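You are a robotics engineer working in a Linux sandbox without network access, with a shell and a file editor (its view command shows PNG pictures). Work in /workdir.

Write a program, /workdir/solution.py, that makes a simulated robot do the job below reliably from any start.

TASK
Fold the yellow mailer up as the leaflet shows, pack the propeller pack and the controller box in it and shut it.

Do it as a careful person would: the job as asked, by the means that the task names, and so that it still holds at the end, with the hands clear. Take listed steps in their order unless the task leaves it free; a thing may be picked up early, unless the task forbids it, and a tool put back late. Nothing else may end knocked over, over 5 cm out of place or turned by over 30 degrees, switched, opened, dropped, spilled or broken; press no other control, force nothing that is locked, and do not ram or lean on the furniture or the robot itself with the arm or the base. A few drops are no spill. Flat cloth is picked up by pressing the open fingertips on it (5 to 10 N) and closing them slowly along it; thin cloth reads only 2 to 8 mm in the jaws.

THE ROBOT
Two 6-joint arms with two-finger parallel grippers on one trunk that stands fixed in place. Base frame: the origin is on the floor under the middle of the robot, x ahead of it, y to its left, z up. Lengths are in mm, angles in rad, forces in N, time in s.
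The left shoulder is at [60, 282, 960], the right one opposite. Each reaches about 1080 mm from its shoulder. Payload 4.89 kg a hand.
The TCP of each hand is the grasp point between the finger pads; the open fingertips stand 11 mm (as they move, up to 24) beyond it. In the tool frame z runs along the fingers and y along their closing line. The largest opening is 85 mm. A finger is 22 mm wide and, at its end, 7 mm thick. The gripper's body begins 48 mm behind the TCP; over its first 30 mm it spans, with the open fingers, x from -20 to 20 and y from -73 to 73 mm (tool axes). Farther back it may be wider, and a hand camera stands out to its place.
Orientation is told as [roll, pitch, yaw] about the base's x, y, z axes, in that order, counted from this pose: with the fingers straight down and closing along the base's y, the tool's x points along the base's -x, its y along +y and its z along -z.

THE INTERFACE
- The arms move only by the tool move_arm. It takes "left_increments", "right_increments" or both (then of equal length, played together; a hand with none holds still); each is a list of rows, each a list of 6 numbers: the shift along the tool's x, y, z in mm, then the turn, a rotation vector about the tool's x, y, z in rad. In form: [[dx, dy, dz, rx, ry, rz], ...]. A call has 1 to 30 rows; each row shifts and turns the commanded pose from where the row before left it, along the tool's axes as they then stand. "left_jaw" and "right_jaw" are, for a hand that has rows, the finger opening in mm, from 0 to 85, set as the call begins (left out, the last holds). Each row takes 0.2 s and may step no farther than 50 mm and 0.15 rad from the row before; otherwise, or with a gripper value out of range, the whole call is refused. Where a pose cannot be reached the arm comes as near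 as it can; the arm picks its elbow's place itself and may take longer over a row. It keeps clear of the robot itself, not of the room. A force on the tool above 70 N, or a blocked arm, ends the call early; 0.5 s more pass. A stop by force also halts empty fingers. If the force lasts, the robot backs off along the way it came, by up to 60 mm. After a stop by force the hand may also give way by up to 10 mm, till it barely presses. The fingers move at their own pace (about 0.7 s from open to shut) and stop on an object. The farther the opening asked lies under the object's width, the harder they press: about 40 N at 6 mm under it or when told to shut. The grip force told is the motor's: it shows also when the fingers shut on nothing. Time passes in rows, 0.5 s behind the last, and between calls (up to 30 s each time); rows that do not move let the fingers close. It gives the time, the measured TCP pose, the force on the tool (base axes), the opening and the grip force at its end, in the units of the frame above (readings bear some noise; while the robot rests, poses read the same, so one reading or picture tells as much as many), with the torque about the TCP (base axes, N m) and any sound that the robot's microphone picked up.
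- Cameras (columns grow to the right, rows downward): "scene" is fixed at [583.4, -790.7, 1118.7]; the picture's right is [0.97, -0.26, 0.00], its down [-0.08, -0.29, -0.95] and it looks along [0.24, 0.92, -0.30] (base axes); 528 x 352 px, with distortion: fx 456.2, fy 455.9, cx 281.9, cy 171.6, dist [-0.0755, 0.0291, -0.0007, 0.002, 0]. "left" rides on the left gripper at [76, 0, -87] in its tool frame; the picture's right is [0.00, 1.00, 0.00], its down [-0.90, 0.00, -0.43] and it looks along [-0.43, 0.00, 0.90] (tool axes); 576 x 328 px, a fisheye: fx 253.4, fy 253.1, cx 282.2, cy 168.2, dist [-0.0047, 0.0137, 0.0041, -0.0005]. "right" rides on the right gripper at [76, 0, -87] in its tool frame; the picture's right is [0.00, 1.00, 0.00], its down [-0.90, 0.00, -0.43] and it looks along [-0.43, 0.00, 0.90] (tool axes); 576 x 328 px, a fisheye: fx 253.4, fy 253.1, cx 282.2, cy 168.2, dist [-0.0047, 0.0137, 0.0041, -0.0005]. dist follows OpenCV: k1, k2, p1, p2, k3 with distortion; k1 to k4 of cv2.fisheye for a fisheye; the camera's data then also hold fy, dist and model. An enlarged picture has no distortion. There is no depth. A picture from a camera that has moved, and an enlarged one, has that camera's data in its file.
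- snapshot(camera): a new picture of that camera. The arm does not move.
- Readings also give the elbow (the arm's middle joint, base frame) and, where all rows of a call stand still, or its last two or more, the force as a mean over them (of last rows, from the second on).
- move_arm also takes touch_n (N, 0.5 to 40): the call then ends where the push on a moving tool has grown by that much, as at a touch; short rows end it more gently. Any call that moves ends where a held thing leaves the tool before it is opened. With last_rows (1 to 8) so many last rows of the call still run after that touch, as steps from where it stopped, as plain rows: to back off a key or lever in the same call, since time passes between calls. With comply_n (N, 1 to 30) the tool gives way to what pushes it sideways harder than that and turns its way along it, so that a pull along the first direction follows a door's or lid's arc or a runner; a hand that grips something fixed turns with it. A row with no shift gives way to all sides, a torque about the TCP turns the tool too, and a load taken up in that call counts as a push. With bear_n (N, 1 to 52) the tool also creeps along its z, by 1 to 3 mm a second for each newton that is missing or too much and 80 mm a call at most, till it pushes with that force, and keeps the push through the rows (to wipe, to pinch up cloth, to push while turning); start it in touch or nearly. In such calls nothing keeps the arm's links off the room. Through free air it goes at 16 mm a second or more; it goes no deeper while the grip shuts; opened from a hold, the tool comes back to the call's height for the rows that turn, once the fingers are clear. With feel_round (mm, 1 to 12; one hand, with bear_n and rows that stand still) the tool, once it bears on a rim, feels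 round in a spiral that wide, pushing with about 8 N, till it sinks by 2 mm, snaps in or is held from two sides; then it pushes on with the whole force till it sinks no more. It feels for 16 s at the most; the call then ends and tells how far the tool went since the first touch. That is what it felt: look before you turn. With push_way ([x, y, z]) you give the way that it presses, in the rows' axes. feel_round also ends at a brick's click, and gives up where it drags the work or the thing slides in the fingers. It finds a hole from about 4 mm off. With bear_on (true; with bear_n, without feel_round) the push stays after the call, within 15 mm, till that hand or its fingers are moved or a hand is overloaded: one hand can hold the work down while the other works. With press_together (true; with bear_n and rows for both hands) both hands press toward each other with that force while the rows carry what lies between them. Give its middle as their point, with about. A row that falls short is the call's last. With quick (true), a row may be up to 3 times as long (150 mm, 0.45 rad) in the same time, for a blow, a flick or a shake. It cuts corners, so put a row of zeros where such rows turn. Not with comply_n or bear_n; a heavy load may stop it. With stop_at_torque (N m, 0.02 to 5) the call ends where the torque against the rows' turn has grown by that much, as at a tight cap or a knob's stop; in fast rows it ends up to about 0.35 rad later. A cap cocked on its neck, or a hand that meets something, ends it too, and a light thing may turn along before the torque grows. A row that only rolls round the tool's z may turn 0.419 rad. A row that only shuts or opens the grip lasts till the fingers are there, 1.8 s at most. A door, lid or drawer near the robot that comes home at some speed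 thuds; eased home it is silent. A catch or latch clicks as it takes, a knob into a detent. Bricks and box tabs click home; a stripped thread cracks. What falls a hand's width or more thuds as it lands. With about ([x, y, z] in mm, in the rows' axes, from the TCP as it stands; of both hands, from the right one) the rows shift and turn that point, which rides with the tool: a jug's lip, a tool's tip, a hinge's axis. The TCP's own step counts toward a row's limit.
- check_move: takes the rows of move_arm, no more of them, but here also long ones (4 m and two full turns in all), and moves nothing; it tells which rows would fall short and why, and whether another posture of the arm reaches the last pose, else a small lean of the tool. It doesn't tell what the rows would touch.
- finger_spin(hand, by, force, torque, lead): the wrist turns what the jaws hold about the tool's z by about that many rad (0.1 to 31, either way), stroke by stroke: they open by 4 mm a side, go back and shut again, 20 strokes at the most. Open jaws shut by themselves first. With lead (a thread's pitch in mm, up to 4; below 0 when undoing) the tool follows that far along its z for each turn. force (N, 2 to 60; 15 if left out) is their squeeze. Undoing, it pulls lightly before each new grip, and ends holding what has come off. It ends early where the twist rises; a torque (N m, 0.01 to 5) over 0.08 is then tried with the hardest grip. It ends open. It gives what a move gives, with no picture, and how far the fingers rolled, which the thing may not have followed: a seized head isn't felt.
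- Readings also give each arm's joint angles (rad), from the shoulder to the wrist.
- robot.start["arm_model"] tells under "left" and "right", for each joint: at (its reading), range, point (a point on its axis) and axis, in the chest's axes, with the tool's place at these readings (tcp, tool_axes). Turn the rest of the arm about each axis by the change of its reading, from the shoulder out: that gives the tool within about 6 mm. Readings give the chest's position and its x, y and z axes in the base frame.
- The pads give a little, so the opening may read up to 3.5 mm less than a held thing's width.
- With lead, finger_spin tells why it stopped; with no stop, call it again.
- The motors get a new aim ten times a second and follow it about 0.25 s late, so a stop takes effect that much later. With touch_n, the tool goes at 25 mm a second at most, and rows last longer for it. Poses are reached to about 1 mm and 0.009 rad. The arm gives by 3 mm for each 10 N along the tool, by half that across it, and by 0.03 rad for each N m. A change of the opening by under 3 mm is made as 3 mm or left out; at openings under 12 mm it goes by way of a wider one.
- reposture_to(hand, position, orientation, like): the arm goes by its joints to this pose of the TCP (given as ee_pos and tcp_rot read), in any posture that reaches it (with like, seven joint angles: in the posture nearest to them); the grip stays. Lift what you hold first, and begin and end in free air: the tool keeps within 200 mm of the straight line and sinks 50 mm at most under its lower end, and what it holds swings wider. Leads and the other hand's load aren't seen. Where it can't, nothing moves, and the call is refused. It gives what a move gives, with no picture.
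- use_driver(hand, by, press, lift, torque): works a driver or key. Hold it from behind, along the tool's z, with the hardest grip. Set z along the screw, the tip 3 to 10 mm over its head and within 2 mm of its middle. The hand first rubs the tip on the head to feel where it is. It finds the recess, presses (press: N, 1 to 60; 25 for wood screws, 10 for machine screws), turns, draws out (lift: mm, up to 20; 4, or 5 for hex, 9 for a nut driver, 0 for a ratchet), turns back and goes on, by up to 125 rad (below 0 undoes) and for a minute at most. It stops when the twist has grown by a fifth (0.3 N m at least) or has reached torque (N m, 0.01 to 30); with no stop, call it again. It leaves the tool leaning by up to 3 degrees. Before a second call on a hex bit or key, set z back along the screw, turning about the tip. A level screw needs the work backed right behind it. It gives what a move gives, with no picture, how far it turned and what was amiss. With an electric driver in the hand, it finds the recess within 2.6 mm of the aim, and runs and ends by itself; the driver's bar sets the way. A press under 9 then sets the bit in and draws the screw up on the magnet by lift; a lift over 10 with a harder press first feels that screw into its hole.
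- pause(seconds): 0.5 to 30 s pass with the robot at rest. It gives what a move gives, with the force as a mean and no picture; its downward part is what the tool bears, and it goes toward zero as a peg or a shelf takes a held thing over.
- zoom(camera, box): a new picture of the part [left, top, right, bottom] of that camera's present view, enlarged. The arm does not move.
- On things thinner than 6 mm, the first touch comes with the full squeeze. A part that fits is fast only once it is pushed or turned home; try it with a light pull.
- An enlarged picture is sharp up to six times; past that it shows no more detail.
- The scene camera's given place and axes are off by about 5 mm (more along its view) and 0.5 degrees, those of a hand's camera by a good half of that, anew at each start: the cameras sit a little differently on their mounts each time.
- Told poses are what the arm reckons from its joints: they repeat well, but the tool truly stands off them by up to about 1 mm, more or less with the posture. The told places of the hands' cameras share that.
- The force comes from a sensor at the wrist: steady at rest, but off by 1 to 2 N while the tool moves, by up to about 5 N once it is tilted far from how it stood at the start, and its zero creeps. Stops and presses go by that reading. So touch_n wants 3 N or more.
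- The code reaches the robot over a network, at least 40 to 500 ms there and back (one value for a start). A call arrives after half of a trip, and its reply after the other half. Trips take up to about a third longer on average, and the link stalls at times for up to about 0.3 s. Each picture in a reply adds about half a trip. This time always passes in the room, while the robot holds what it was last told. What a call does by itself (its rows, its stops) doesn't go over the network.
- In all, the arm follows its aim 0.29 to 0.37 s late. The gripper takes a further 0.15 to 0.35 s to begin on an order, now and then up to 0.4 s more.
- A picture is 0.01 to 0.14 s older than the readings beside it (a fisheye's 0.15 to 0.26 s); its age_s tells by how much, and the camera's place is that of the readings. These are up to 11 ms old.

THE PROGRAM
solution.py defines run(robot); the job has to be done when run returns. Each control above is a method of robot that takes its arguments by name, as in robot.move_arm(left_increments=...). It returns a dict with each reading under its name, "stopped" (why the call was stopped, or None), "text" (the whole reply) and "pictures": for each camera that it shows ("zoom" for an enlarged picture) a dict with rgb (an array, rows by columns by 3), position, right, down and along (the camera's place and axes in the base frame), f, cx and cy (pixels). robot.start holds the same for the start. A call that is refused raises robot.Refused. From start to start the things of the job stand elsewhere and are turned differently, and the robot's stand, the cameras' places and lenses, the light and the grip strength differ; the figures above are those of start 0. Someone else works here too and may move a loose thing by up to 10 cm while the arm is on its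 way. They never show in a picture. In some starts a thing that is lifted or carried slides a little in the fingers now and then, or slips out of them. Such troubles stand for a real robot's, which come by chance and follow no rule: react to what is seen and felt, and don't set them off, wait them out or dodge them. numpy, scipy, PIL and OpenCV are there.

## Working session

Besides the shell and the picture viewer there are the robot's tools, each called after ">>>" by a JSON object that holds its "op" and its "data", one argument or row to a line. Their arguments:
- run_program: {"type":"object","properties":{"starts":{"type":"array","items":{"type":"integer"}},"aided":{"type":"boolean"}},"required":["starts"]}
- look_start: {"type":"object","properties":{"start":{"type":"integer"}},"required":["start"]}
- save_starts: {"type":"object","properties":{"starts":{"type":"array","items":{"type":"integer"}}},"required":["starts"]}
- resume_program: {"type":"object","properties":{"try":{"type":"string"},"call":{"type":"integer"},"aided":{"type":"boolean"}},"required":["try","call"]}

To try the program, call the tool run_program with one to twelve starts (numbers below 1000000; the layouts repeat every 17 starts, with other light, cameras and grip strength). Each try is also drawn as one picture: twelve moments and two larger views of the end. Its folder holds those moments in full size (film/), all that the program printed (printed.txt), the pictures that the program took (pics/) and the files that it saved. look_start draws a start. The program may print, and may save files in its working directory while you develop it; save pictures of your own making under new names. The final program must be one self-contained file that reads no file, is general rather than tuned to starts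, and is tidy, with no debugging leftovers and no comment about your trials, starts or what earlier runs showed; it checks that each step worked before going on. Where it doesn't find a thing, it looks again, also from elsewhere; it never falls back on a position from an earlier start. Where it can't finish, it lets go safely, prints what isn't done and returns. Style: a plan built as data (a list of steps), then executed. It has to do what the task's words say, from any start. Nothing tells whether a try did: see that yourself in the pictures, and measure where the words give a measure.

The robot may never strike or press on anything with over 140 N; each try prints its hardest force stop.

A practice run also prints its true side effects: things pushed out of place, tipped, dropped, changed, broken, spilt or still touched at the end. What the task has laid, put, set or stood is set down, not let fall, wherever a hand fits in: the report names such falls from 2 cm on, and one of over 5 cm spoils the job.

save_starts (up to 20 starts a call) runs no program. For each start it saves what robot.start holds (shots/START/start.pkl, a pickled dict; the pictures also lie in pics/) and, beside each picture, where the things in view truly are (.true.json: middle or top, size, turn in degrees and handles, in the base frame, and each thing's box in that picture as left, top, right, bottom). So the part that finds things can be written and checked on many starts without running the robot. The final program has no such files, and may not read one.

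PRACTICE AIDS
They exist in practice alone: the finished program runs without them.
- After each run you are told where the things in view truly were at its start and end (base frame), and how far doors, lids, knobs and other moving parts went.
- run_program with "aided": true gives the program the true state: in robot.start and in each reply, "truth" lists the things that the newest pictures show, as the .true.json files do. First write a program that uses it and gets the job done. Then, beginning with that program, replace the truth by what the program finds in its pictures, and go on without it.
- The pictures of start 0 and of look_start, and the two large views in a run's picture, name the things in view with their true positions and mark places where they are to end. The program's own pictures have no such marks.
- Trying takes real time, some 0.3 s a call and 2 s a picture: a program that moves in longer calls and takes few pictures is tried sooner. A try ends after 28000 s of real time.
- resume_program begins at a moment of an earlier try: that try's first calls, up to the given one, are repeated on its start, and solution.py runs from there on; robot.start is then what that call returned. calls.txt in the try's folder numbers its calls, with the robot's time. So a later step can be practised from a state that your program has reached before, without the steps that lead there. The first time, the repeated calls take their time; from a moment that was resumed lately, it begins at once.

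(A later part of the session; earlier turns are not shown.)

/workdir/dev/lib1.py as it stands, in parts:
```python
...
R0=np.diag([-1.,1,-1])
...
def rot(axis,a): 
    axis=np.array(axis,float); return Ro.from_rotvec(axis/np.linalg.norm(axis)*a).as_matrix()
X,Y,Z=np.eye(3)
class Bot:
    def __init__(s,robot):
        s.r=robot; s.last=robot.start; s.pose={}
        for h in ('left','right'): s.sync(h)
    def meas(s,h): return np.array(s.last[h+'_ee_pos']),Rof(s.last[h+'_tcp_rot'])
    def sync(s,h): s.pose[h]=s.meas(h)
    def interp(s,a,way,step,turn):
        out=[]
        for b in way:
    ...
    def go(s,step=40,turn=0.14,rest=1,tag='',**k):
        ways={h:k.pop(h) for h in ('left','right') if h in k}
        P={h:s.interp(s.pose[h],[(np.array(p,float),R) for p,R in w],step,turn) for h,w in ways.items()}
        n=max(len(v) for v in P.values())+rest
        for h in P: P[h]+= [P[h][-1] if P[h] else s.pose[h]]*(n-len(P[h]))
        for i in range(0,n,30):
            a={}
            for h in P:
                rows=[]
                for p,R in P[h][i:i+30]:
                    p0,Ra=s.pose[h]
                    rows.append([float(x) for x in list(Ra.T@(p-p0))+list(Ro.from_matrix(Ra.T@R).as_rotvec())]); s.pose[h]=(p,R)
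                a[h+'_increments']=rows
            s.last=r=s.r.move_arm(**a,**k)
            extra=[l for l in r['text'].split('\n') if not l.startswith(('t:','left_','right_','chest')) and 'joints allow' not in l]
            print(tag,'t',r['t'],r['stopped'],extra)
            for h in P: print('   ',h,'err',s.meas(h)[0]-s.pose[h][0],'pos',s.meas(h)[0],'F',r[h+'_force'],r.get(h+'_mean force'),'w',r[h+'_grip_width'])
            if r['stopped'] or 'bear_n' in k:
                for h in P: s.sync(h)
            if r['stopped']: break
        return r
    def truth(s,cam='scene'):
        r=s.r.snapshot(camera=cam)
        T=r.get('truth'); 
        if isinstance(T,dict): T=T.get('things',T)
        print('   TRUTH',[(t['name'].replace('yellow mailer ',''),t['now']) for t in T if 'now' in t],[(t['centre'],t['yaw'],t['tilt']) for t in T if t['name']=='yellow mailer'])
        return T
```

>>> {"op": "run_program", "data": {
  "starts": [2],
  "aided": true
}}

```text
start 2: the program ran to its end; ended at 24 s after 13 calls; force stops 0; side effects: mailer is still touched; picture: runs/004_start2/film.png
truly, at the start (base frame, mm): yellow mailer middle [797.0, -49.0, 752.0], turned -2.0 degrees; propeller pack middle [732.0, 334.0, 758.0], turned -6.0 degrees; yellow mailer inside top [798.0, -45.0, 753.0], turned -2.0 degrees; controller box middle [862.0, -325.0, 759.0], turned -41.0 degrees; red plug middle [651.0, -452.0, 757.0], turned 0.0 degrees; yellow plug middle [715.0, -460.0, 756.0], turned 0.0 degrees; yellow mailer left lid wing middle [704.0, 119.0, 752.0], turned to -0.0 degrees (shut 90.0, open 0.0); yellow mailer left back ear middle [693.0, 37.0, 752.0], turned to -0.0 degrees (shut 90.0, open 0.0); yellow mailer tuck flap middle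 [807.0, 193.0, 752.0], turned to 0.0 degrees (shut 90.0, open 0.0); yellow mailer lid middle [804.0, 115.0, 752.0], turned to 0.0 degrees (shut 90.0, open 0.0); yellow mailer left front ear middle [687.0, -126.0, 752.0], turned to -0.0 degrees (shut 90.0, open 0.0); yellow mailer left inner wall middle [609.0, -41.0, 752.0], turned to -0.0 degrees (shut 90.0, open 0.0); yellow mailer left wall top middle [643.0, -43.0, 752.0], turned to -0.0 degrees (shut 90.0, open 0.0); yellow mailer back wall middle [801.0, 34.0, 752.0], turned to -0.1 degrees (shut 90.0, open 0.0); yellow mailer front wall middle [794.0, -132.0, 752.0], turned to -0.0 degrees (shut 90.0, open 0.0); yellow mailer left outer wall middle [678.0, -44.0, 752.0], turned to -0.0 degrees (shut 90.0, open 0.0)
truly, at the end (base frame, mm): yellow mailer middle [799.0, -51.0, 751.0], turned -2.0 degrees; propeller pack middle [732.0, 334.0, 758.0], turned -6.0 degrees; yellow mailer inside top [799.0, -47.0, 753.0], turned -2.0 degrees; controller box middle [862.0, -325.0, 759.0], turned -41.0 degrees; yellow mailer back wall middle [802.0, 32.0, 752.0], turned to 0.0 degrees (shut 90.0, open 0.0); yellow mailer front wall middle [796.0, -134.0, 752.0], turned to 0.0 degrees (shut 90.0, open 0.0); yellow mailer left back ear middle [695.0, 35.0, 752.0], turned to 0.0 degrees (shut 90.0, open 0.0); yellow mailer left outer wall middle [679.0, -46.0, 752.0], turned to 0.0 degrees (shut 90.0, open 0.0); yellow mailer left front ear middle [688.0, -128.0, 752.0], turned to 0.0 degrees (shut 90.0, open 0.0); yellow mailer left wall top middle [644.0, -45.0, 752.0], turned to -0.0 degrees (shut 90.0, open 0.0); yellow mailer lid middle [805.0, 113.0, 752.0], turned to 0.0 degrees (shut 90.0, open 0.0); yellow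 mailer left lid wing middle [705.0, 117.0, 752.0], turned to 0.0 degrees (shut 90.0, open 0.0); yellow mailer right back ear middle [910.0, 26.0, 752.0], turned to 0.0 degrees (shut 90.0, open 0.0); yellow mailer right front ear middle [903.0, -137.0, 752.0], turned to 0.0 degrees (shut 90.0, open 0.0); yellow mailer right outer wall middle [919.0, -56.0, 752.0], turned to 0.0 degrees (shut 90.0, open 0.0); yellow mailer left inner wall middle [610.0, -44.0, 752.0], turned to -0.0 degrees (shut 90.0, open 0.0)
truly, parts that move: yellow mailer left lid wing turns from 90 (shut) to 0 (open) degrees: -0 at the start, -0 to -0 on the way, 0 at the end; yellow mailer left back ear turns from 90 (shut) to 0 (open) degrees: -0 at the start, -0 to -0 on the way, 0 at the end; yellow mailer tuck flap turns from 90 (shut) to 0 (open) degrees: 0 at the start, 0 to 0 on the way, 0 at the end; yellow mailer lid turns from 90 (shut) to 0 (open) degrees: 0 at the start, 0 to 0 on the way, 0 at the end; yellow mailer left front ear turns from 90 (shut) to 0 (open) degrees: -0 at the start, -0 to -0 on the way, 0 at the end; yellow mailer left inner wall turns from 90 (shut) to 0 (open) degrees: -0 at the start, -0 to -0 on the way, -0 at the end; yellow mailer left wall top turns from 90 (shut) to 0 (open) degrees: -0 at the start, -0 to -0 on the way, -0 at the end; yellow mailer back wall turns from 90 (shut) to 0 (open) degrees: -0.1 at the start, -0.1 to 0 on the way, 0 at the end
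<class 'list'>
 t 3.4 None []
    left err [-0.4 -0.8 -0.5] pos [768.2  -8.5 891.3] F [-1.1, 0.6, 0.3] None w 0.0
    right err [ 0.1 -0.  -0.1] pos [ 761.1 -197.7  893.9] F [-0.2, -1.2, 0.8] None w 0.0
 t 5.2 None []
    left err [-0.  -0.9 -0.3] pos [768.6  -8.6 786.5] F [-1.5, 0.4, 1.0] None w 0.0
    right err [-0.2 -0.2  0.2] pos [ 760.8 -197.9  789.2] F [-0.9, -0.8, 0.6] None w 0.0
touch table t 8.4 stopped in row 11 (right hand): the force on the tool changed by as much as was asked; the commanded pose now lies on the row's line, as far along as the tool got ["stopped in row 11 (right hand): the force on the tool changed by as much as was asked; the commanded pose now lies on the row's line, as far along as the tool got"]
    right err [-0.  -0.2  9.9] pos [ 761.  -197.9  773.9] F [-1.1, -1.1, 1.2] None w 0.0
 t 10.2 None []
    right err [0. 0. 0.] pos [ 761.  -197.9  773.9] F [-1.2, -1.3, 0.9] [-1.02, -1.29, 0.6] w 0.0
down2 t 12.0 None []
    right err [0.2 0.  2. ] pos [ 761.2 -197.9  773.9] F [-2.0, -1.7, 4.3] [-1.79, -1.57, 4.35] w 0.0
 t 13.9 None []
    right err [0.2 0.  2. ] pos [ 761.2 -197.9  773.9] F [-1.6, -1.6, 4.4] [-1.7, -1.58, 4.45] w 0.0
 t 15.7 None []
    right err [0.2 0.  2. ] pos [ 761.2 -197.9  773.9] F [-1.8, -1.6, 4.5] [-1.7, -1.59, 4.47] w 0.0
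up3 t 17.5 None []
    right err [ 0.1  0.2 -0.1] pos [ 761.1 -197.7  776.8] F [0.2, -0.8, 0.4] [0.13, -0.8, 0.42] w 0.0
touch floor t 19.8 stopped in row 7 (left hand): the force on the tool changed by as much as was asked; the commanded pose now lies on the row's line, as far along as the tool got ["stopped in row 7 (left hand): the force on the tool changed by as much as was asked; the commanded pose now lies on the row's line, as far along as the tool got"]
    left err [-0.2 -0.6 17.4] pos [768.4  -8.3 779.2] F [-0.7, -0.1, 1.6] None w 0.0
bear t 21.9 None []
    left err [ 1.3 -2.3 -0.6] pos [769.7 -10.6 778.6] F [-4.7, 6.9, 19.4] [-3.55, 5.66, 14.98] w 0.0
   TRUTH [('back wall', 0.0), ('front wall', 0.0), ('left back ear', 0.0), ('left outer wall', 0.0), ('left front ear', 0.0), ('left wall top', -0.0), ('lid', 0.0), ('left lid wing', 0.0), ('right back ear', 0.0), ('right front ear', 0.0), ('right outer wall', 0.0), ('left inner wall', -0.0)] [([799.0, -51.0, 751.0], -2.0, 0)]
```

```bash
cd /workdir; cat runs/004_start2/calls.txt; python3 - <<'E'
s=open('dev/lib1.py').read()
s=s.replace("class Bot:","LOG=open('log.txt','w')\ndef print(*a):\n    LOG.write(' '.join(str(x) for x in a)+'\\n'); LOG.flush()\nclass Bot:")
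s=s.replace("print(tag,'t',r['t'],r['stopped'],extra)","print(tag,'t',r['t'],[e[:110] for e in extra])")
s=s.replace("def truth(s,cam='scene'):","def truth(s,cam='scene',only=None):")
s=s.replace("for t in T if 'now' in t]","for t in T if 'now' in t and abs(t['now'])>0.5]")
open('dev/lib1.py','w').write(s)
E
cat dev/lib1.py > solution.py; cat >> solution.py <<'E'
def run(robot):
    b=Bot(robot)
    o=np.array([799,-51,750.]); B=rot(Z,-2.3*D)
    W=lambda u,v,z:o+B@np.array([u,v,z],float)
    RR=B@rot(Z,90*D)@R0
    tip=lambda p,R:(p-24*R[:,2],R)
    # finger face is 11 mm from the tip's middle
    b.go(right=[tip(W(-30,-130,0.7),RR)])
    b.go(right=[tip(W(-30,-115,0.7),RR)],touch_n=5,step=2,tag='edge')
    p=B.T@(b.meas('right')[0]-o); print('edge at',p)
    L=-51.5-(p[1]+11)-2.5
    def arc(a): 
        return tip(W(-30,-51.5-L*np.cos(a*D)-11,0.7+L*np.sin(a*D)),RR)
    b.go(right=[arc(0)],rest=3)
    b.go(right=[arc(a) for a in range(3,16,3)],rest=3,tag='15'); b.truth()
    b.go(right=[arc(a) for a in range(18,46,3)],rest=3,tag='45'); b.truth()
    robot.zoom(camera='scene',box=[200,130,380,270])
    b.go(right=[tip(W(-30,-140,45),RR)],rest=3,tag='back'); b.truth()
    robot.pause(seconds=10); b.truth()
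    b.go(right=[tip(W(-30,-140,25),RR)],rest=3,tag='low')
E
```

```text
1 3.4 s move_arm
2 5.2 s move_arm
3 8.4 s move_arm
4 10.2 s move_arm
5 12.0 s move_arm
6 13.9 s move_arm
7 15.7 s move_arm
8 17.5 s move_arm
9 19.8 s move_arm
10 21.9 s move_arm
11 22.3 s snapshot
12 22.8 s zoom
13 23.3 s snapshot
```

>>> {"op": "resume_program", "data": {
  "try": "004_start2",
  "call": 10,
  "aided": true
}}

```text
start 2: the program ran to its end; ended at 50 s after 13 calls; force stops 0; side effects: mailer is still touched; picture: runs/005_start2/film.png
truly, at the start (base frame, mm): yellow mailer middle [797.0, -49.0, 752.0], turned -2.0 degrees; propeller pack middle [732.0, 334.0, 758.0], turned -6.0 degrees; yellow mailer inside top [798.0, -45.0, 753.0], turned -2.0 degrees; controller box middle [862.0, -325.0, 759.0], turned -41.0 degrees; red plug middle [651.0, -452.0, 757.0], turned 0.0 degrees; yellow plug middle [715.0, -460.0, 756.0], turned 0.0 degrees; yellow mailer left lid wing middle [704.0, 119.0, 752.0], turned to -0.0 degrees (shut 90.0, open 0.0); yellow mailer left back ear middle [693.0, 37.0, 752.0], turned to -0.0 degrees (shut 90.0, open 0.0); yellow mailer tuck flap middle [807.0, 193.0, 752.0], turned to 0.0 degrees (shut 90.0, open 0.0); yellow mailer lid middle [804.0, 115.0, 752.0], turned to 0.0 degrees (shut 90.0, open 0.0); yellow mailer left front ear middle [687.0, -126.0, 752.0], turned to -0.0 degrees (shut 90.0, open 0.0); yellow mailer left inner wall middle [609.0, -41.0, 752.0], turned to -0.0 degrees (shut 90.0, open 0.0); yellow mailer left wall top middle [643.0, -43.0, 752.0], turned to -0.0 degrees (shut 90.0, open 0.0); yellow mailer back wall middle [801.0, 34.0, 752.0], turned to -0.1 degrees (shut 90.0, open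 0.0); yellow mailer front wall middle [794.0, -132.0, 752.0], turned to -0.0 degrees (shut 90.0, open 0.0); yellow mailer left outer wall middle [678.0, -44.0, 752.0], turned to -0.0 degrees (shut 90.0, open 0.0)
truly, at the end (base frame, mm): yellow mailer middle [799.0, -52.0, 751.0], turned -2.0 degrees; propeller pack middle [732.0, 334.0, 758.0], turned -6.0 degrees; yellow mailer inside top [799.0, -48.0, 753.0], turned -2.0 degrees; controller box middle [862.0, -325.0, 759.0], turned -41.0 degrees; yellow mailer back wall middle [802.0, 31.0, 751.0], turned to 0.0 degrees (shut 90.0, open 0.0); yellow mailer front wall middle [796.0, -134.0, 752.0], turned to 0.6 degrees (shut 90.0, open 0.0); yellow mailer left back ear middle [695.0, 34.0, 752.0], turned to 0.0 degrees (shut 90.0, open 0.0); yellow mailer left outer wall middle [679.0, -47.0, 752.0], turned to 0.0 degrees (shut 90.0, open 0.0); yellow mailer left front ear middle [689.0, -129.0, 752.0], turned to 0.0 degrees (shut 90.0, open 0.0); yellow mailer left wall top middle [644.0, -46.0, 752.0], turned to -0.0 degrees (shut 90.0, open 0.0); yellow mailer lid middle [805.0, 113.0, 752.0], turned to 0.0 degrees (shut 90.0, open 0.0); yellow mailer left lid wing middle [706.0, 116.0, 752.0], turned to 0.0 degrees (shut 90.0, open 0.0); yellow mailer right back ear middle [910.0, 26.0, 752.0], turned to 0.0 degrees (shut 90.0, open 0.0); yellow mailer right front ear middle [904.0, -137.0, 752.0], turned to 0.0 degrees (shut 90.0, open 0.0); yellow mailer right outer wall middle [919.0, -56.0, 752.0], turned to 0.0 degrees (shut 90.0, open 0.0); yellow mailer left inner wall middle [611.0, -44.0, 752.0], turned to -0.0 degrees (shut 90.0, open 0.0)
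truly, parts that move: yellow mailer left lid wing turns from 90 (shut) to 0 (open) degrees: -0 at the start, -0 to -0 on the way, 0 at the end; yellow mailer left back ear turns from 90 (shut) to 0 (open) degrees: -0 at the start, -0 to -0 on the way, 0 at the end; yellow mailer tuck flap turns from 90 (shut) to 0 (open) degrees: 0 at the start, 0 to 0 on the way, 0 at the end; yellow mailer lid turns from 90 (shut) to 0 (open) degrees: 0 at the start, 0 to 0 on the way, 0 at the end; yellow mailer left front ear turns from 90 (shut) to 0 (open) degrees: -0 at the start, -0 to -0 on the way, 0 at the end; yellow mailer left inner wall turns from 90 (shut) to 0 (open) degrees: -0 at the start, -0 to -0 on the way, -0 at the end; yellow mailer left wall top turns from 90 (shut) to 0 (open) degrees: -0 at the start, -0 to -0 on the way, -0 at the end; yellow mailer back wall turns from 90 (shut) to 0 (open) degrees: -0.1 at the start, -0.1 to 0 on the way, 0 at the end
```

```bash
cd /workdir; cat $(ls -d runs/*/ | tail -1)log.txt
```

```text
 t 23.3 []
    right err [-0.   0.2  0.4] pos [ 763.8 -179.5  775.1] F [-0.2, 0.1, 0.3] None w 0.0
edge t 25.2 ['stopped in row 5 (right hand): the force on the tool changed by as much as was asked; the commanded pose now l']
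    right err [ -0.4 -10.3   0.7] pos [ 764.  -175.   775.4] F [-0.9, -2.3, 0.6] None w 0.0
edge at [ -30.  -125.3   25.4]
 t 27.1 []
    right err [ 0.1 -2.3  0.2] pos [ 764.2 -174.8  774.9] F [-1.8, -8.7, 1.7] [-1.54, -8.01, 1.42] w 0.0
15 t 29.7 []
    right err [-0.1 -0.5 -0.8] pos [ 764.1 -170.9  789.5] F [0.2, -0.6, -0.2] [-0.01, -0.66, -0.01] w 0.0
   TRUTH [('front wall', 0.6)] [([799.0, -51.0, 751.0], -2.0, 0)]
45 t 33.8 []
    right err [ 0.5  0.5 -0. ] pos [ 765.3 -154.4  817.3] F [-1.0, 0.1, 0.1] [-1.04, -0.01, 0.09] w 0.0
   TRUTH [('front wall', 0.6)] [([799.0, -51.0, 751.0], -2.0, 0)]
back t 36.6 []
    right err [-0.2  0.6 -0.3] pos [ 763.2 -189.1  818.7] F [-0.5, -0.1, 0.6] [-0.57, -0.29, 0.31] w 0.0
   TRUTH [('front wall', 0.6)] [([799.0, -51.0, 751.0], -2.0, 0)]
   TRUTH [('front wall', 0.6)] [([799.0, -52.0, 751.0], -2.0, 0)]
low t 50.3 []
    right err [-0.   0.5 -0.7] pos [ 763.4 -189.2  798.3] F [-0.2, -0.9, 0.5] [0.01, -0.68, 0.56] w 0.0
```

```bash
cd /workdir; cat dev/lib1.py > solution.py; cat >> solution.py <<'E'
def run(robot):
    b=Bot(robot)
    o=np.array([799,-51,750.]); B=rot(Z,-2.3*D)
    W=lambda u,v,z:o+B@np.array([u,v,z],float)
    RR=B@rot(Z,90*D)@R0
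    tip=lambda p,R:(p-24*R[:,2],R)
    b.go(right=[tip(W(-30,-130,-0.3),RR)])
    b.go(right=[tip(W(-30,-115,-0.3),RR)],touch_n=5,step=2,tag='edge')
    p=B.T@(b.meas('right')[0]-o); print('edge at',p)
    L=-51.5-(p[1]+11)-2.5
    def arc(a): 
        return tip(W(-30,-51.5-L*np.cos(a*D)-11,-0.3+L*np.sin(a*D)),RR)
    b.go(right=[arc(0)],rest=3)
    robot.zoom(camera='right',box=[230,170,330,270])
    for a in (1.5,3,5,8,12):
        b.go(right=[arc(a)],rest=3,tag=str(a),step=1); b.truth()
    robot.zoom(camera='scene',box=[240,200,330,260])
E
```

```text
(no output)
```

>>> {"op": "resume_program", "data": {
  "try": "004_start2",
  "call": 10,
  "aided": true
}}

```text
start 2: the program ran to its end; ended at 42 s after 15 calls; force stops 0; side effects: mailer is still touched; picture: runs/006_start2/film.png
truly, at the start (base frame, mm): yellow mailer middle [797.0, -49.0, 752.0], turned -2.0 degrees; propeller pack middle [732.0, 334.0, 758.0], turned -6.0 degrees; yellow mailer inside top [798.0, -45.0, 753.0], turned -2.0 degrees; controller box middle [862.0, -325.0, 759.0], turned -41.0 degrees; red plug middle [651.0, -452.0, 757.0], turned 0.0 degrees; yellow plug middle [715.0, -460.0, 756.0], turned 0.0 degrees; yellow mailer left lid wing middle [704.0, 119.0, 752.0], turned to -0.0 degrees (shut 90.0, open 0.0); yellow mailer left back ear middle [693.0, 37.0, 752.0], turned to -0.0 degrees (shut 90.0, open 0.0); yellow mailer tuck flap middle [807.0, 193.0, 752.0], turned to 0.0 degrees (shut 90.0, open 0.0); yellow mailer lid middle [804.0, 115.0, 752.0], turned to 0.0 degrees (shut 90.0, open 0.0); yellow mailer left front ear middle [687.0, -126.0, 752.0], turned to -0.0 degrees (shut 90.0, open 0.0); yellow mailer left inner wall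 middle [609.0, -41.0, 752.0], turned to -0.0 degrees (shut 90.0, open 0.0); yellow mailer left wall top middle [643.0, -43.0, 752.0], turned to -0.0 degrees (shut 90.0, open 0.0); yellow mailer back wall middle [801.0, 34.0, 752.0], turned to -0.1 degrees (shut 90.0, open 0.0); yellow mailer front wall middle [794.0, -132.0, 752.0], turned to -0.0 degrees (shut 90.0, open 0.0); yellow mailer left outer wall middle [678.0, -44.0, 752.0], turned to -0.0 degrees (shut 90.0, open 0.0)
truly, at the end (base frame, mm): yellow mailer middle [799.0, -51.0, 751.0], turned -2.0 degrees; propeller pack middle [732.0, 334.0, 758.0], turned -6.0 degrees; yellow mailer inside top [799.0, -47.0, 753.0], turned -2.0 degrees; controller box middle [862.0, -325.0, 759.0], turned -41.0 degrees; yellow mailer front wall middle [796.0, -134.0, 752.0], turned to 0.3 degrees (shut 90.0, open 0.0); yellow mailer back wall middle [802.0, 32.0, 751.0], turned to 0.0 degrees (shut 90.0, open 0.0); yellow mailer left back ear middle [695.0, 34.0, 752.0], turned to 0.0 degrees (shut 90.0, open 0.0); yellow mailer left front ear middle [689.0, -129.0, 752.0], turned to 0.0 degrees (shut 90.0, open 0.0); yellow mailer left outer wall middle [679.0, -47.0, 752.0], turned to 0.0 degrees (shut 90.0, open 0.0); yellow mailer left wall top middle [644.0, -45.0, 752.0], turned to -0.0 degrees (shut 90.0, open 0.0); yellow mailer lid middle [806.0, 113.0, 752.0], turned to 0.0 degrees (shut 90.0, open 0.0); yellow mailer left lid wing middle [706.0, 117.0, 752.0], turned to 0.0 degrees (shut 90.0, open 0.0); yellow mailer right back ear middle [910.0, 26.0, 752.0], turned to 0.0 degrees (shut 90.0, open 0.0); yellow mailer right front ear middle [903.0, -137.0, 752.0], turned to 0.0 degrees (shut 90.0, open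 0.0); yellow mailer right outer wall middle [919.0, -56.0, 752.0], turned to 0.0 degrees (shut 90.0, open 0.0); yellow mailer left inner wall middle [610.0, -44.0, 752.0], turned to -0.0 degrees (shut 90.0, open 0.0)
truly, parts that move: yellow mailer left lid wing turns from 90 (shut) to 0 (open) degrees: -0 at the start, -0 to -0 on the way, 0 at the end; yellow mailer left back ear turns from 90 (shut) to 0 (open) degrees: -0 at the start, -0 to -0 on the way, 0 at the end; yellow mailer tuck flap turns from 90 (shut) to 0 (open) degrees: 0 at the start, 0 to 0 on the way, 0 at the end; yellow mailer lid turns from 90 (shut) to 0 (open) degrees: 0 at the start, 0 to 0 on the way, 0 at the end; yellow mailer left front ear turns from 90 (shut) to 0 (open) degrees: -0 at the start, -0 to -0 on the way, 0 at the end; yellow mailer left inner wall turns from 90 (shut) to 0 (open) degrees: -0 at the start, -0 to -0 on the way, -0 at the end; yellow mailer left wall top turns from 90 (shut) to 0 (open) degrees: -0 at the start, -0 to -0 on the way, -0 at the end; yellow mailer back wall turns from 90 (shut) to 0 (open) degrees: -0.1 at the start, -0.1 to 0 on the way, 0 at the end
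```

```bash
cd /workdir; d=$(ls -d runs/*/ | tail -1); cat ${d}log.txt; cat > dev/mont.py <<'E'
import sys,glob
from PIL import Image
# usage: mont.py cols width files...
cols=int(sys.argv[1]); w=int(sys.argv[2]); f=sys.argv[3:]
ims=[Image.open(x).convert('RGB') for x in f]
ims=[i.resize((w,int(i.size[1]*w/i.size[0])),Image.LANCZOS) for i in ims]
h=max(i.size[1] for i in ims); rows=(len(ims)+cols-1)//cols
o=Image.new('RGB',(w*cols,h*rows))
for k,i in enumerate(ims): o.paste(i,((k%cols)*w,(k//cols)*h))
o.save('/tmp/m.png')
E
python3 dev/mont.py 2 560 ${d}pics/*zoom.png
```

```text
 t 23.3 []
    right err [-0.1 -0.4  0.4] pos [ 763.7 -180.1  774.1] F [-0.5, -0.1, 0.6] None w 0.0
edge t 25.2 ['stopped in row 5 (right hand): the force on the tool changed by as much as was asked; the commanded pose now l']
    right err [ -0.3 -10.3   0.5] pos [ 764.1 -175.   774.2] F [-0.1, -3.2, 0.5] None w 0.0
edge at [ -29.9 -125.3   24.2]
 t 27.1 []
    right err [ 0.1 -2.4  0.4] pos [ 764.2 -174.9  774.1] F [-1.1, -6.8, 1.5] [-1.31, -6.81, 1.6] w 0.0
1.5 t 29.6 []
    right err [ 0.1 -2.4 -1.1] pos [ 764.2 -174.9  774.2] F [-1.0, -7.1, -0.3] [-0.84, -6.88, 0.04] w 0.0
   TRUTH [] [([799.0, -51.0, 751.0], -2.0, 0)]
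3 t 32.2 []
    right err [ 0.2 -2.5 -1.2] pos [ 764.3 -174.9  775.7] F [-1.5, -6.4, -0.2] [-1.46, -6.58, -0.29] w 0.0
   TRUTH [('front wall', 1.6)] [([799.0, -51.0, 751.0], -2.0, 0)]
5 t 34.9 []
    right err [ 0.2 -2.3 -0.5] pos [ 764.3 -174.6  778.5] F [-1.3, -5.8, 0.2] [-0.99, -5.84, -0.15] w 0.0
   TRUTH [('front wall', 4.0)] [([799.0, -51.0, 751.0], -2.0, 0)]
8 t 37.7 []
    right err [ 0.2 -2.5 -1.1] pos [ 764.3 -174.4  781. ] F [-0.6, -7.7, -1.0] [-0.95, -7.7, -0.93] w 0.0
   TRUTH [('front wall', 6.1)] [([799.0, -51.0, 752.0], -2.0, 0)]
12 t 40.8 []
    right err [-0.1 -0.4 -0. ] pos [ 764.  -171.6  786.2] F [-0.8, 0.2, 0.4] [-0.57, 0.32, 0.05] w 0.0
   TRUTH [] [([799.0, -51.0, 751.0], -2.0, 0)]
```

View /tmp/m.png

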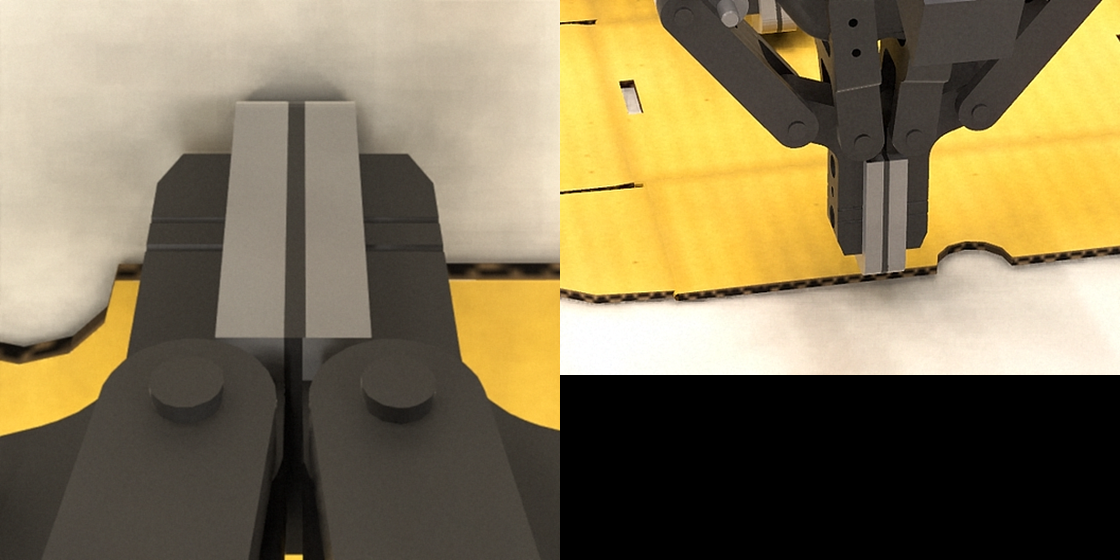

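```bash
cd /workdir; cat dev/lib1.py > solution.py; cat >> solution.py <<'E'
def run(robot):
    b=Bot(robot)
    o=np.array([799,-51,750.]); B=rot(Z,-2.3*D)
    W=lambda u,v,z:o+B@np.array([u,v,z],float)
    RR=B@rot(Z,90*D)@R0
    tip=lambda p,R:(p-24*R[:,2],R)
    b.go(left=[b.pose['left']],rest=6,bear_n=40,bear_on=True,tag='bear')
    b.go(right=[tip(W(-30,-130,-0.3),RR)])
    b.go(right=[tip(W(-30,-115,-0.3),RR)],touch_n=5,step=2,tag='edge')
    p=B.T@(b.meas('right')[0]-o); print('edge at',p)
    L=-51.5-(p[1]+11)-6
    def arc(a): 
        return tip(W(-30,-51.5-L*np.cos(a*D)-11,-0.3+L*np.sin(a*D)),RR)
    b.go(right=[arc(0)],rest=3)
    for a in (5,10,15,20,25,30,37,45):
        b.go(right=[arc(a)],rest=3,tag=str(a),step=2); b.truth()
    b.go(right=[tip(W(-30,-140,55),RR)],rest=3,tag='back'); b.truth()
E
```

```text
(no output)
```

>>> {"op": "resume_program", "data": {
  "try": "004_start2",
  "call": 10,
  "aided": true
}}

```text
start 2: the program ran to its end; ended at 55 s after 22 calls; force stops 0; side effects: mailer is still touched; picture: runs/007_start2/film.png
truly, at the start (base frame, mm): yellow mailer middle [797.0, -49.0, 752.0], turned -2.0 degrees; propeller pack middle [732.0, 334.0, 758.0], turned -6.0 degrees; yellow mailer inside top [798.0, -45.0, 753.0], turned -2.0 degrees; controller box middle [862.0, -325.0, 759.0], turned -41.0 degrees; red plug middle [651.0, -452.0, 757.0], turned 0.0 degrees; yellow plug middle [715.0, -460.0, 756.0], turned 0.0 degrees; yellow mailer left lid wing middle [704.0, 119.0, 752.0], turned to -0.0 degrees (shut 90.0, open 0.0); yellow mailer left back ear middle [693.0, 37.0, 752.0], turned to -0.0 degrees (shut 90.0, open 0.0); yellow mailer tuck flap middle [807.0, 193.0, 752.0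], turned to 0.0 degrees (shut 90.0, open 0.0); yellow mailer lid middle [804.0, 115.0, 752.0], turned to 0.0 degrees (shut 90.0, open 0.0); yellow mailer left front ear middle [687.0, -126.0, 752.0], turned to -0.0 degrees (shut 90.0, open 0.0); yellow mailer left inner wall middle [609.0, -41.0, 752.0], turned to -0.0 degrees (shut 90.0, open 0.0); yellow mailer left wall top middle [643.0, -43.0, 752.0], turned to -0.0 degrees (shut 90.0, open 0.0); yellow mailer back wall middle [801.0, 34.0, 752.0], turned to -0.1 degrees (shut 90.0, open 0.0); yellow mailer front wall middle [794.0, -132.0, 752.0], turned to -0.0 degrees (shut 90.0, open 0.0); yellow mailer left outer wall middle [678.0, -44.0, 752.0], turned to -0.0 degrees (shut 90.0, open 0.0)
truly, at the end (base frame, mm): yellow mailer middle [800.0, -53.0, 751.0], turned -2.0 degrees; propeller pack middle [732.0, 334.0, 758.0], turned -6.0 degrees; yellow mailer inside top [801.0, -49.0, 753.0], turned -2.0 degrees; controller box middle [862.0, -325.0, 759.0], turned -41.0 degrees; yellow mailer back wall middle [804.0, 30.0, 751.0], turned to 0.0 degrees (shut 90.0, open 0.0); yellow mailer left back ear middle [696.0, 32.0, 752.0], turned to 0.0 degrees (shut 90.0, open 0.0); yellow mailer front wall middle [797.0, -134.0, 762.0], turned to 20.1 degrees (shut 90.0, open 0.0); yellow mailer left outer wall middle [681.0, -49.0, 752.0], turned to 0.0 degrees (shut 90.0, open 0.0); yellow mailer left front ear middle [690.0, -129.0, 762.0], turned to 0.0 degrees (shut 90.0, open 0.0); yellow mailer left wall top middle [646.0, -48.0, 752.0], turned to -0.0 degrees (shut 90.0, open 0.0); yellow mailer lid middle [807.0, 111.0, 752.0], turned to -0.0 degrees (shut 90.0, open 0.0); yellow mailer left lid wing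 middle [707.0, 115.0, 752.0], turned to 0.0 degrees (shut 90.0, open 0.0); yellow mailer right back ear middle [911.0, 24.0, 752.0], turned to 0.0 degrees (shut 90.0, open 0.0); yellow mailer right outer wall middle [920.0, -58.0, 752.0], turned to 0.0 degrees (shut 90.0, open 0.0); yellow mailer left inner wall middle [612.0, -46.0, 752.0], turned to -0.0 degrees (shut 90.0, open 0.0); yellow mailer right front ear middle [905.0, -137.0, 762.0], turned to 0.0 degrees (shut 90.0, open 0.0)
truly, parts that move: yellow mailer left lid wing turns from 90 (shut) to 0 (open) degrees: -0 at the start, -0 to -0 on the way, 0 at the end; yellow mailer left back ear turns from 90 (shut) to 0 (open) degrees: -0 at the start, -0 to -0 on the way, 0 at the end; yellow mailer tuck flap turns from 90 (shut) to 0 (open) degrees: 0 at the start, 0 to 0 on the way, 0 at the end; yellow mailer lid turns from 90 (shut) to 0 (open) degrees: 0 at the start, 0 to 0 on the way, -0 at the end; yellow mailer left front ear turns from 90 (shut) to 0 (open) degrees: -0 at the start, -0 to -0 on the way, 0 at the end; yellow mailer left inner wall turns from 90 (shut) to 0 (open) degrees: -0 at the start, -0 to -0 on the way, -0 at the end; yellow mailer left wall top turns from 90 (shut) to 0 (open) degrees: -0 at the start, -0 to -0 on the way, -0 at the end; yellow mailer back wall turns from 90 (shut) to 0 (open) degrees: -0.1 at the start, -0.1 to 0 on the way, 0 at the end
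```

```bash
cd /workdir; d=$(ls -d runs/*/ | tail -1); cat ${d}log.txt
```

```text
bear t 24.3 []
    left err [ 0.7 -2.  -0.3] pos [770.6 -12.8 778.4] F [-7.5, 15.0, 38.0] [-6.68, 13.51, 33.94] w 0.0
 t 26.6 []
    right err [ 0.7 -0.6  0. ] pos [ 764.5 -180.3  773.7] F [-0.1, -0.6, 0.7] None w 0.0
edge t 28.4 ['stopped in row 4 (right hand): the force on the tool changed by as much as was asked; the commanded pose now l']
    right err [ -0.  -12.6   0. ] pos [ 764.4 -177.3  773.7] F [-1.6, -1.3, 0.4] None w 0.0
edge at [ -29.5 -127.6   23.7]
 t 30.2 []
    right err [ 0.4 -5.7  0.1] pos [ 764.5 -177.   773.8] F [-2.1, -15.5, 1.9] [-2.02, -14.76, 2.09] w 0.0
5 t 32.4 []
    right err [ 0.3 -5.7 -1.1] pos [ 764.5 -176.8  777.7] F [-0.7, -15.9, -0.3] [-0.87, -15.84, -0.39] w 0.0
   TRUTH [('front wall', 3.9)] [([800.0, -53.0, 751.0], -2.0, 0)]
10 t 35.1 []
    right err [ 0.7 -5.5 -0.8] pos [ 764.9 -175.9  783.2] F [-0.9, -15.5, 0.7] [-0.73, -15.21, 0.11] w 0.0
   TRUTH [('front wall', 8.8)] [([800.0, -53.0, 751.0], -2.0, 0)]
15 t 37.9 []
    right err [ 0.6 -5.8 -1.1] pos [ 764.8 -175.1  787.9] F [-0.5, -16.0, 0.1] [-0.57, -15.8, 0.0] w 0.0
   TRUTH [('front wall', 12.9)] [([800.0, -53.0, 751.0], -2.0, 0)]
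20 t 40.6 []
    right err [ 0.4 -6.2 -0.7] pos [ 764.7 -173.9  793.2] F [-1.7, -16.0, 0.7] [-1.74, -16.13, 0.71] w 0.0
   TRUTH [('front wall', 17.9)] [([800.0, -53.0, 751.0], -2.0, 0)]
25 t 43.4 []
    right err [ 0.2 -5.6  0.8] pos [ 764.6 -171.4  799.5] F [-2.0, -15.5, 3.2] [-1.19, -15.84, 2.96] w 0.0
   TRUTH [('front wall', 24.1)] [([800.0, -53.0, 751.0], -2.0, 0)]
30 t 46.1 []
    right err [ 0.5 -5.3  1.8] pos [ 765.  -168.7  805. ] F [-2.9, -16.5, 5.0] [-2.17, -16.35, 4.48] w 0.0
   TRUTH [('front wall', 29.7)] [([800.0, -53.0, 751.0], -2.0, 0)]
37 t 49.1 []
    right err [ 0.6 -5.2  2.5] pos [ 765.2 -164.6  811.8] F [-0.7, -14.3, 6.1] [-0.67, -14.59, 6.01] w 0.0
   TRUTH [('front wall', 37.2)] [([800.0, -53.0, 751.0], -2.0, 0)]
45 t 52.2 []
    right err [ 0.6 -4.6  3.4] pos [ 765.4 -158.6  818.9] F [-2.8, -14.1, 10.0] [-1.3, -14.04, 9.06] w 0.0
   TRUTH [('front wall', 45.6)] [([800.0, -53.0, 751.0], -2.0, 0)]
back t 54.5 []
    right err [-0.2  0.2 -0.9] pos [ 763.2 -189.5  828.1] F [-0.3, 0.2, -0.4] [-0.44, -0.25, -0.02] w 0.0
   TRUTH [('front wall', 20.1)] [([800.0, -53.0, 751.0], -2.0, 0)]
```

```bash
cd /workdir; tail -2 runs/007_start2/calls.txt; cat dev/lib1.py > solution.py; cat >> solution.py <<'E'
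def run(robot):
    b=Bot(robot)
    o=np.array([800,-53,750.]); B=rot(Z,-2.3*D)
    W=lambda u,v,z:o+B@np.array([u,v,z],float)
    RR=B@rot(X,35*D)@rot(Z,0*D)@R0
    tip=lambda p,R:(p-24*R[:,2],R)
    def arc(a,r=50,off=7):
        return tip(W(35,-51.5-r*np.cos(a*D)-off*np.sin(a*D),1.5+r*np.sin(a*D)-off*np.cos(a*D)),RR)
    b.go(right=[tip(W(35,-135,12),RR)])
    b.go(right=[tip(W(35,-108,7),RR)])
    for top in (90,115,115,135,155):
        b.go(right=[arc(a) for a in range(30,top+1,5)],rest=3,tag=str(top)); b.truth()
        b.go(right=[arc(a) for a in range(top,25,-15)],rest=1,tag='back'); b.truth()
    robot.pause(seconds=30); b.truth()
    robot.pause(seconds=30); b.truth()
E
```

```text
31 54.5 s move_arm
32 54.9 s snapshot
```

>>> {"op": "resume_program", "data": {
  "try": "007_start2",
  "call": 31,
  "aided": true
}}

```text
start 2: the program ran to its end; ended at 168 s after 26 calls; force stops 0; side effects: mailer is still touched; picture: runs/008_start2/film.png
truly, at the start (base frame, mm): yellow mailer middle [797.0, -49.0, 752.0], turned -2.0 degrees; propeller pack middle [732.0, 334.0, 758.0], turned -6.0 degrees; yellow mailer inside top [798.0, -45.0, 753.0], turned -2.0 degrees; controller box middle [862.0, -325.0, 759.0], turned -41.0 degrees; red plug middle [651.0, -452.0, 757.0], turned 0.0 degrees; yellow plug middle [715.0, -460.0, 756.0], turned 0.0 degrees; yellow mailer left lid wing middle [704.0, 119.0, 752.0], turned to -0.0 degrees (shut 90.0, open 0.0); yellow mailer left back ear middle [693.0, 37.0, 752.0], turned to -0.0 degrees (shut 90.0, open 0.0); yellow mailer tuck flap middle [807.0, 193.0, 752.0], turned to 0.0 degrees (shut 90.0, open 0.0); yellow mailer lid middle [804.0, 115.0, 752.0], turned to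 0.0 degrees (shut 90.0, open 0.0); yellow mailer left front ear middle [687.0, -126.0, 752.0], turned to -0.0 degrees (shut 90.0, open 0.0); yellow mailer left inner wall middle [609.0, -41.0, 752.0], turned to -0.0 degrees (shut 90.0, open 0.0); yellow mailer left wall top middle [643.0, -43.0, 752.0], turned to -0.0 degrees (shut 90.0, open 0.0); yellow mailer back wall middle [801.0, 34.0, 752.0], turned to -0.1 degrees (shut 90.0, open 0.0); yellow mailer front wall middle [794.0, -132.0, 752.0], turned to -0.0 degrees (shut 90.0, open 0.0); yellow mailer left outer wall middle [678.0, -44.0, 752.0], turned to -0.0 degrees (shut 90.0, open 0.0)
truly, at the end (base frame, mm): yellow mailer middle [802.0, -56.0, 751.0], turned -1.0 degrees; propeller pack middle [732.0, 334.0, 758.0], turned -6.0 degrees; yellow mailer inside top [802.0, -52.0, 753.0], turned -1.0 degrees; controller box middle [862.0, -325.0, 759.0], turned -41.0 degrees; yellow mailer back wall middle [804.0, 27.0, 752.0], turned to 0.0 degrees (shut 90.0, open 0.0); yellow mailer front wall middle [801.0, -112.0, 782.0], turned to 81.0 degrees (shut 90.0, open 0.0); yellow mailer right front ear middle [908.0, -117.0, 781.0], turned to -7.1 degrees (shut 90.0, open 0.0); yellow mailer left back ear middle [696.0, 28.0, 752.0], turned to 0.0 degrees (shut 90.0, open 0.0); yellow mailer left outer wall middle [682.0, -53.0, 752.0], turned to 0.0 degrees (shut 90.0, open 0.0); yellow mailer left front ear middle [693.0, -112.0, 781.0], turned to -7.1 degrees (shut 90.0, open 0.0); yellow mailer left wall top middle [647.0, -52.0, 752.0], turned to -0.0 degrees (shut 90.0, open 0.0); yellow mailer lid middle [806.0, 109.0, 752.0], turned to -0.0 degrees (shut 90.0, open 0.0); yellow mailer right outer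 wall middle [922.0, -59.0, 752.0], turned to 0.0 degrees (shut 90.0, open 0.0); yellow mailer left lid wing middle [706.0, 111.0, 752.0], turned to -0.0 degrees (shut 90.0, open 0.0); yellow mailer right back ear middle [911.0, 23.0, 752.0], turned to 0.0 degrees (shut 90.0, open 0.0); yellow mailer left inner wall middle [613.0, -52.0, 752.0], turned to -0.0 degrees (shut 90.0, open 0.0)
truly, parts that move: yellow mailer left lid wing turns from 90 (shut) to 0 (open) degrees: -0 at the start, -0 to -0 on the way, -0 at the end; yellow mailer left back ear turns from 90 (shut) to 0 (open) degrees: -0 at the start, -0 to -0 on the way, 0 at the end; yellow mailer tuck flap turns from 90 (shut) to 0 (open) degrees: 0 at the start, 0 to 0 on the way, 0 at the end; yellow mailer lid turns from 90 (shut) to 0 (open) degrees: 0 at the start, 0 to 0 on the way, -0 at the end; yellow mailer left front ear turns from 90 (shut) to 0 (open) degrees: -0 at the start, -21.5 to -0 on the way, -7.1 at the end; yellow mailer left inner wall turns from 90 (shut) to 0 (open) degrees: -0 at the start, -0 to -0 on the way, -0 at the end; yellow mailer left wall top turns from 90 (shut) to 0 (open) degrees: -0 at the start, -0 to -0 on the way, -0 at the end; yellow mailer back wall turns from 90 (shut) to 0 (open) degrees: -0.1 at the start, -0.1 to 0 on the way, 0 at the end
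```

```bash
cd /workdir; d=$(ls -d runs/*/ | tail -1); cat ${d}log.txt
```

```text
 t 58.1 []
    right err [ 0.3 -0.1  0.2] pos [ 829.3 -203.2  781.9] F [1.4, -2.2, 0.0] None w 0.0
 t 59.5 []
    right err [0.  0.3 0. ] pos [ 830.1 -175.8  776.7] F [1.4, -5.0, 0.7] None w 0.0
90 t 63.7 []
    right err [0.2 0.  0.5] pos [ 832.3 -126.6  821.7] F [0.9, -5.8, -1.2] [0.93, -5.82, -1.18] w 0.0
   TRUTH [('front wall', 89.5)] [([801.0, -53.0, 751.0], -2.0, 0)]
back t 66.4 []
    right err [0.2 0.3 0.2] pos [ 830.7 -166.1  790.3] F [1.5, -2.5, 0.8] None w 0.0
   TRUTH [('front wall', 46.5)] [([801.0, -53.0, 751.0], -2.0, 0)]
115 t 72.1 []
    right err [0.5 0.3 0.5] pos [ 833.4 -104.5  819.9] F [-0.1, -7.1, -0.2] [0.18, -6.93, 0.0] w 0.0
   TRUTH [('front wall', 110.9)] [([801.0, -54.0, 751.0], -2.0, 0)]
back t 75.0 []
    right err [ 0.2  0.8 -0.1] pos [ 830.8 -161.6  797.8] F [0.8, -2.6, -0.2] None w 0.0
   TRUTH [('front wall', 58.6)] [([801.0, -54.0, 751.0], -2.0, 0)]
115 t 80.7 []
    right err [ 0.5  0.  -0. ] pos [ 833.4 -104.8  819.4] F [0.5, -5.7, 0.8] [0.6, -5.77, 0.55] w 0.0
   TRUTH [('front wall', 111.2)] [([801.0, -54.0, 751.0], -2.0, 0)]
back t 83.7 []
    right err [0.1 0.1 0.4] pos [ 830.7 -162.3  798.3] F [0.7, -2.4, -0.1] None w 0.0
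   TRUTH [('front wall', 62.2)] [([801.0, -54.0, 751.0], -2.0, 0)]
135 t 90.2 []
    right err [ 0.3 -0.4  0.3] pos [833.9 -89.6 811.8] F [2.6, -5.3, 1.3] [1.88, -5.41, 1.54] w 0.0
   TRUTH [('front wall', 129.2)] [([801.0, -54.0, 751.0], -2.0, 0)]
back t 93.5 []
    right err [ 0.2  0.6 -0.5] pos [ 830.7 -165.8  789.6] F [0.7, -2.6, 0.3] None w 0.0
   TRUTH [('front wall', 71.3)] [([801.0, -54.0, 751.0], -2.0, 0)]
155 t 100.8 []
    right err [ 0.1 -2.4  3. ] pos [834.2 -79.7 801.6] F [-0.4, -9.8, 8.5] [-0.98, -10.7, 9.7] w 0.0
   TRUTH [('front wall', 144.5), ('right front ear', -21.5), ('left front ear', -21.5)] [([802.0, -54.0, 751.0], -2.0, 0)]
back t 104.4 []
    right err [ 0.7 -0.1 -0.5] pos [ 831.2 -164.7  793.6] F [1.1, -2.6, 0.8] None w 0.0
   TRUTH [('front wall', 81.1), ('right front ear', -7.1), ('left front ear', -7.1)] [([802.0, -55.0, 751.0], -1.0, 0)]
   TRUTH [('front wall', 81.1), ('right front ear', -7.1), ('left front ear', -7.1)] [([802.0, -55.0, 751.0], -1.0, 0)]
   TRUTH [('front wall', 81.0), ('right front ear', -7.1), ('left front ear', -7.1)] [([802.0, -56.0, 751.0], -1.0, 0)]
```

```bash
cd /workdir; cat dev/lib1.py > solution.py; cat >> solution.py <<'E'
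def run(robot):
    b=Bot(robot)
    o=np.array([800,-53,750.]); B=rot(Z,-2.3*D)
    W=lambda u,v,z:o+B@np.array([u,v,z],float)
    RR=B@rot(X,35*D)@rot(Z,0*D)@R0
    tip=lambda p,R:(p-24*R[:,2],R)
    def arc(a,r=50,off=7):
        return tip(W(35,-51.5-r*np.cos(a*D)-off*np.sin(a*D),1.5+r*np.sin(a*D)-off*np.cos(a*D)),RR)
    b.go(right=[tip(W(35,-135,12),RR)])
    b.go(right=[tip(W(35,-108,7),RR)])
    for top,hold in ((135,0),(135,2),(135,0),(135,0),(135,0),(135,0)):
        b.go(right=[arc(a) for a in range(30,top+1,7)],rest=1,tag=str(top))
        for i in range(hold): robot.pause(seconds=30)
        if hold: b.truth()
        b.go(right=[arc(a) for a in range(top,25,-15)],rest=1,tag='back'); b.truth()
    # drag test
    b.go(right=[tip(W(35,-200,200),RR)])
    p,R=b.pose['left']
    b.go(left=[(p+Z*150,R)])
    RL=B@rot(Z,-90*D)@R0
    b.go(left=[(W(0,30,150),RL)],left_jaw=85)
    b.go(left=[(W(0,30,30),RL)])
    b.go(left=[(W(0,30,0),RL)],touch_n=4,step=2)
    p,R=b.pose['left']
    b.go(left=[(p-Z*4,R)],rest=3); b.truth()
    b.go(left=[(p-Z*4-X*60,R)],step=5,tag='drag'); b.truth()
    b.go(left=[(p-Z*4-X*60,rot(Z,-30*D)@R)],turn=0.05,tag='turn'); b.truth()
    robot.snapshot(camera='left')
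E
```

```text
(no output)
```

>>> {"op": "resume_program", "data": {
  "try": "007_start2",
  "call": 31,
  "aided": true
}}

```text
start 2: the program ran to its end; ended at 189 s after 35 calls; force stops 0; side effects: mailer is still touched; mailer back is still touched; picture: runs/009_start2/film.png
truly, at the start (base frame, mm): yellow mailer middle [797.0, -49.0, 752.0], turned -2.0 degrees; propeller pack middle [732.0, 334.0, 758.0], turned -6.0 degrees; yellow mailer inside top [798.0, -45.0, 753.0], turned -2.0 degrees; controller box middle [862.0, -325.0, 759.0], turned -41.0 degrees; red plug middle [651.0, -452.0, 757.0], turned 0.0 degrees; yellow plug middle [715.0, -460.0, 756.0], turned 0.0 degrees; yellow mailer left lid wing middle [704.0, 119.0, 752.0], turned to -0.0 degrees (shut 90.0, open 0.0); yellow mailer left back ear middle [693.0, 37.0, 752.0], turned to -0.0 degrees (shut 90.0, open 0.0); yellow mailer tuck flap middle [807.0, 193.0, 752.0], turned to 0.0 degrees (shut 90.0, open 0.0); yellow mailer lid middle [804.0, 115.0, 752.0], turned to 0.0 degrees (shut 90.0, open 0.0); yellow mailer left front ear middle [687.0, -126.0, 752.0], turned to -0.0 degrees (shut 90.0, open 0.0); yellow mailer left inner wall middle [609.0, -41.0, 752.0], turned to -0.0 degrees (shut 90.0, open 0.0); yellow mailer left wall top middle [643.0, -43.0, 752.0], turned to -0.0 degrees (shut 90.0, open 0.0); yellow mailer back wall middle [801.0, 34.0, 752.0], turned to -0.1 degrees (shut 90.0, open 0.0); yellow mailer front wall middle [794.0, -132.0, 752.0], turned to -0.0 degrees (shut 90.0, open 0.0); yellow mailer left outer wall middle [678.0, -44.0, 752.0], turned to -0.0 degrees (shut 90.0, open 0.0)
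truly, at the end (base frame, mm): yellow mailer middle [752.0, -56.0, 751.0], turned -2.0 degrees; propeller pack middle [732.0, 334.0, 758.0], turned -6.0 degrees; yellow mailer inside top [752.0, -52.0, 753.0], turned -2.0 degrees; controller box middle [862.0, -325.0, 759.0], turned -41.0 degrees; yellow mailer back wall middle [756.0, 27.0, 751.0], turned to -0.0 degrees (shut 90.0, open 0.0); yellow mailer front wall middle [750.0, -115.0, 782.0], turned to 76.4 degrees (shut 90.0, open 0.0); yellow mailer left outer wall middle [632.0, -52.0, 752.0], turned to 0.0 degrees (shut 90.0, open 0.0); yellow mailer left back ear middle [648.0, 29.0, 752.0], turned to 0.0 degrees (shut 90.0, open 0.0); yellow mailer left front ear middle [642.0, -111.0, 781.0], turned to 0.0 degrees (shut 90.0, open 0.0); yellow mailer right back ear middle [863.0, 21.0, 752.0], turned to 0.0 degrees (shut 90.0, open 0.0); yellow mailer right outer wall middle [872.0, -61.0, 752.0], turned to 0.0 degrees (shut 90.0, open 0.0); yellow mailer lid middle [759.0, 108.0, 752.0], turned to 0.0 degrees (shut 90.0, open 0.0); yellow mailer left wall top middle [597.0, -50.0, 752.0], turned to -0.0 degrees (shut 90.0, open 0.0); yellow mailer right front ear middle [857.0, -119.0, 781.0], turned to 0.0 degrees (shut 90.0, open 0.0); yellow mailer left lid wing middle [659.0, 112.0, 752.0], turned to 0.0 degrees (shut 90.0, open 0.0); yellow mailer right wall top middle [907.0, -63.0, 752.0], turned to -0.0 degrees (shut 90.0, open 0.0)
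truly, parts that move: yellow mailer left lid wing turns from 90 (shut) to 0 (open) degrees: -0 at the start, -0 to -0 on the way, 0 at the end; yellow mailer left back ear turns from 90 (shut) to 0 (open) degrees: -0 at the start, -0 to -0 on the way, 0 at the end; yellow mailer tuck flap turns from 90 (shut) to 0 (open) degrees: 0 at the start, 0 to 0 on the way, 0 at the end; yellow mailer lid turns from 90 (shut) to 0 (open) degrees: 0 at the start, 0 to 0 on the way, 0 at the end; yellow mailer left front ear turns from 90 (shut) to 0 (open) degrees: -0 at the start, -0 to -0 on the way, 0 at the end; yellow mailer left inner wall turns from 90 (shut) to 0 (open) degrees: -0 at the start, -0 to -0 on the way, -0 at the end; yellow mailer left wall top turns from 90 (shut) to 0 (open) degrees: -0 at the start, -0 to -0 on the way, -0 at the end; yellow mailer back wall turns from 90 (shut) to 0 (open) degrees: -0.1 at the start, -0.1 to 0 on the way, -0 at the end
```

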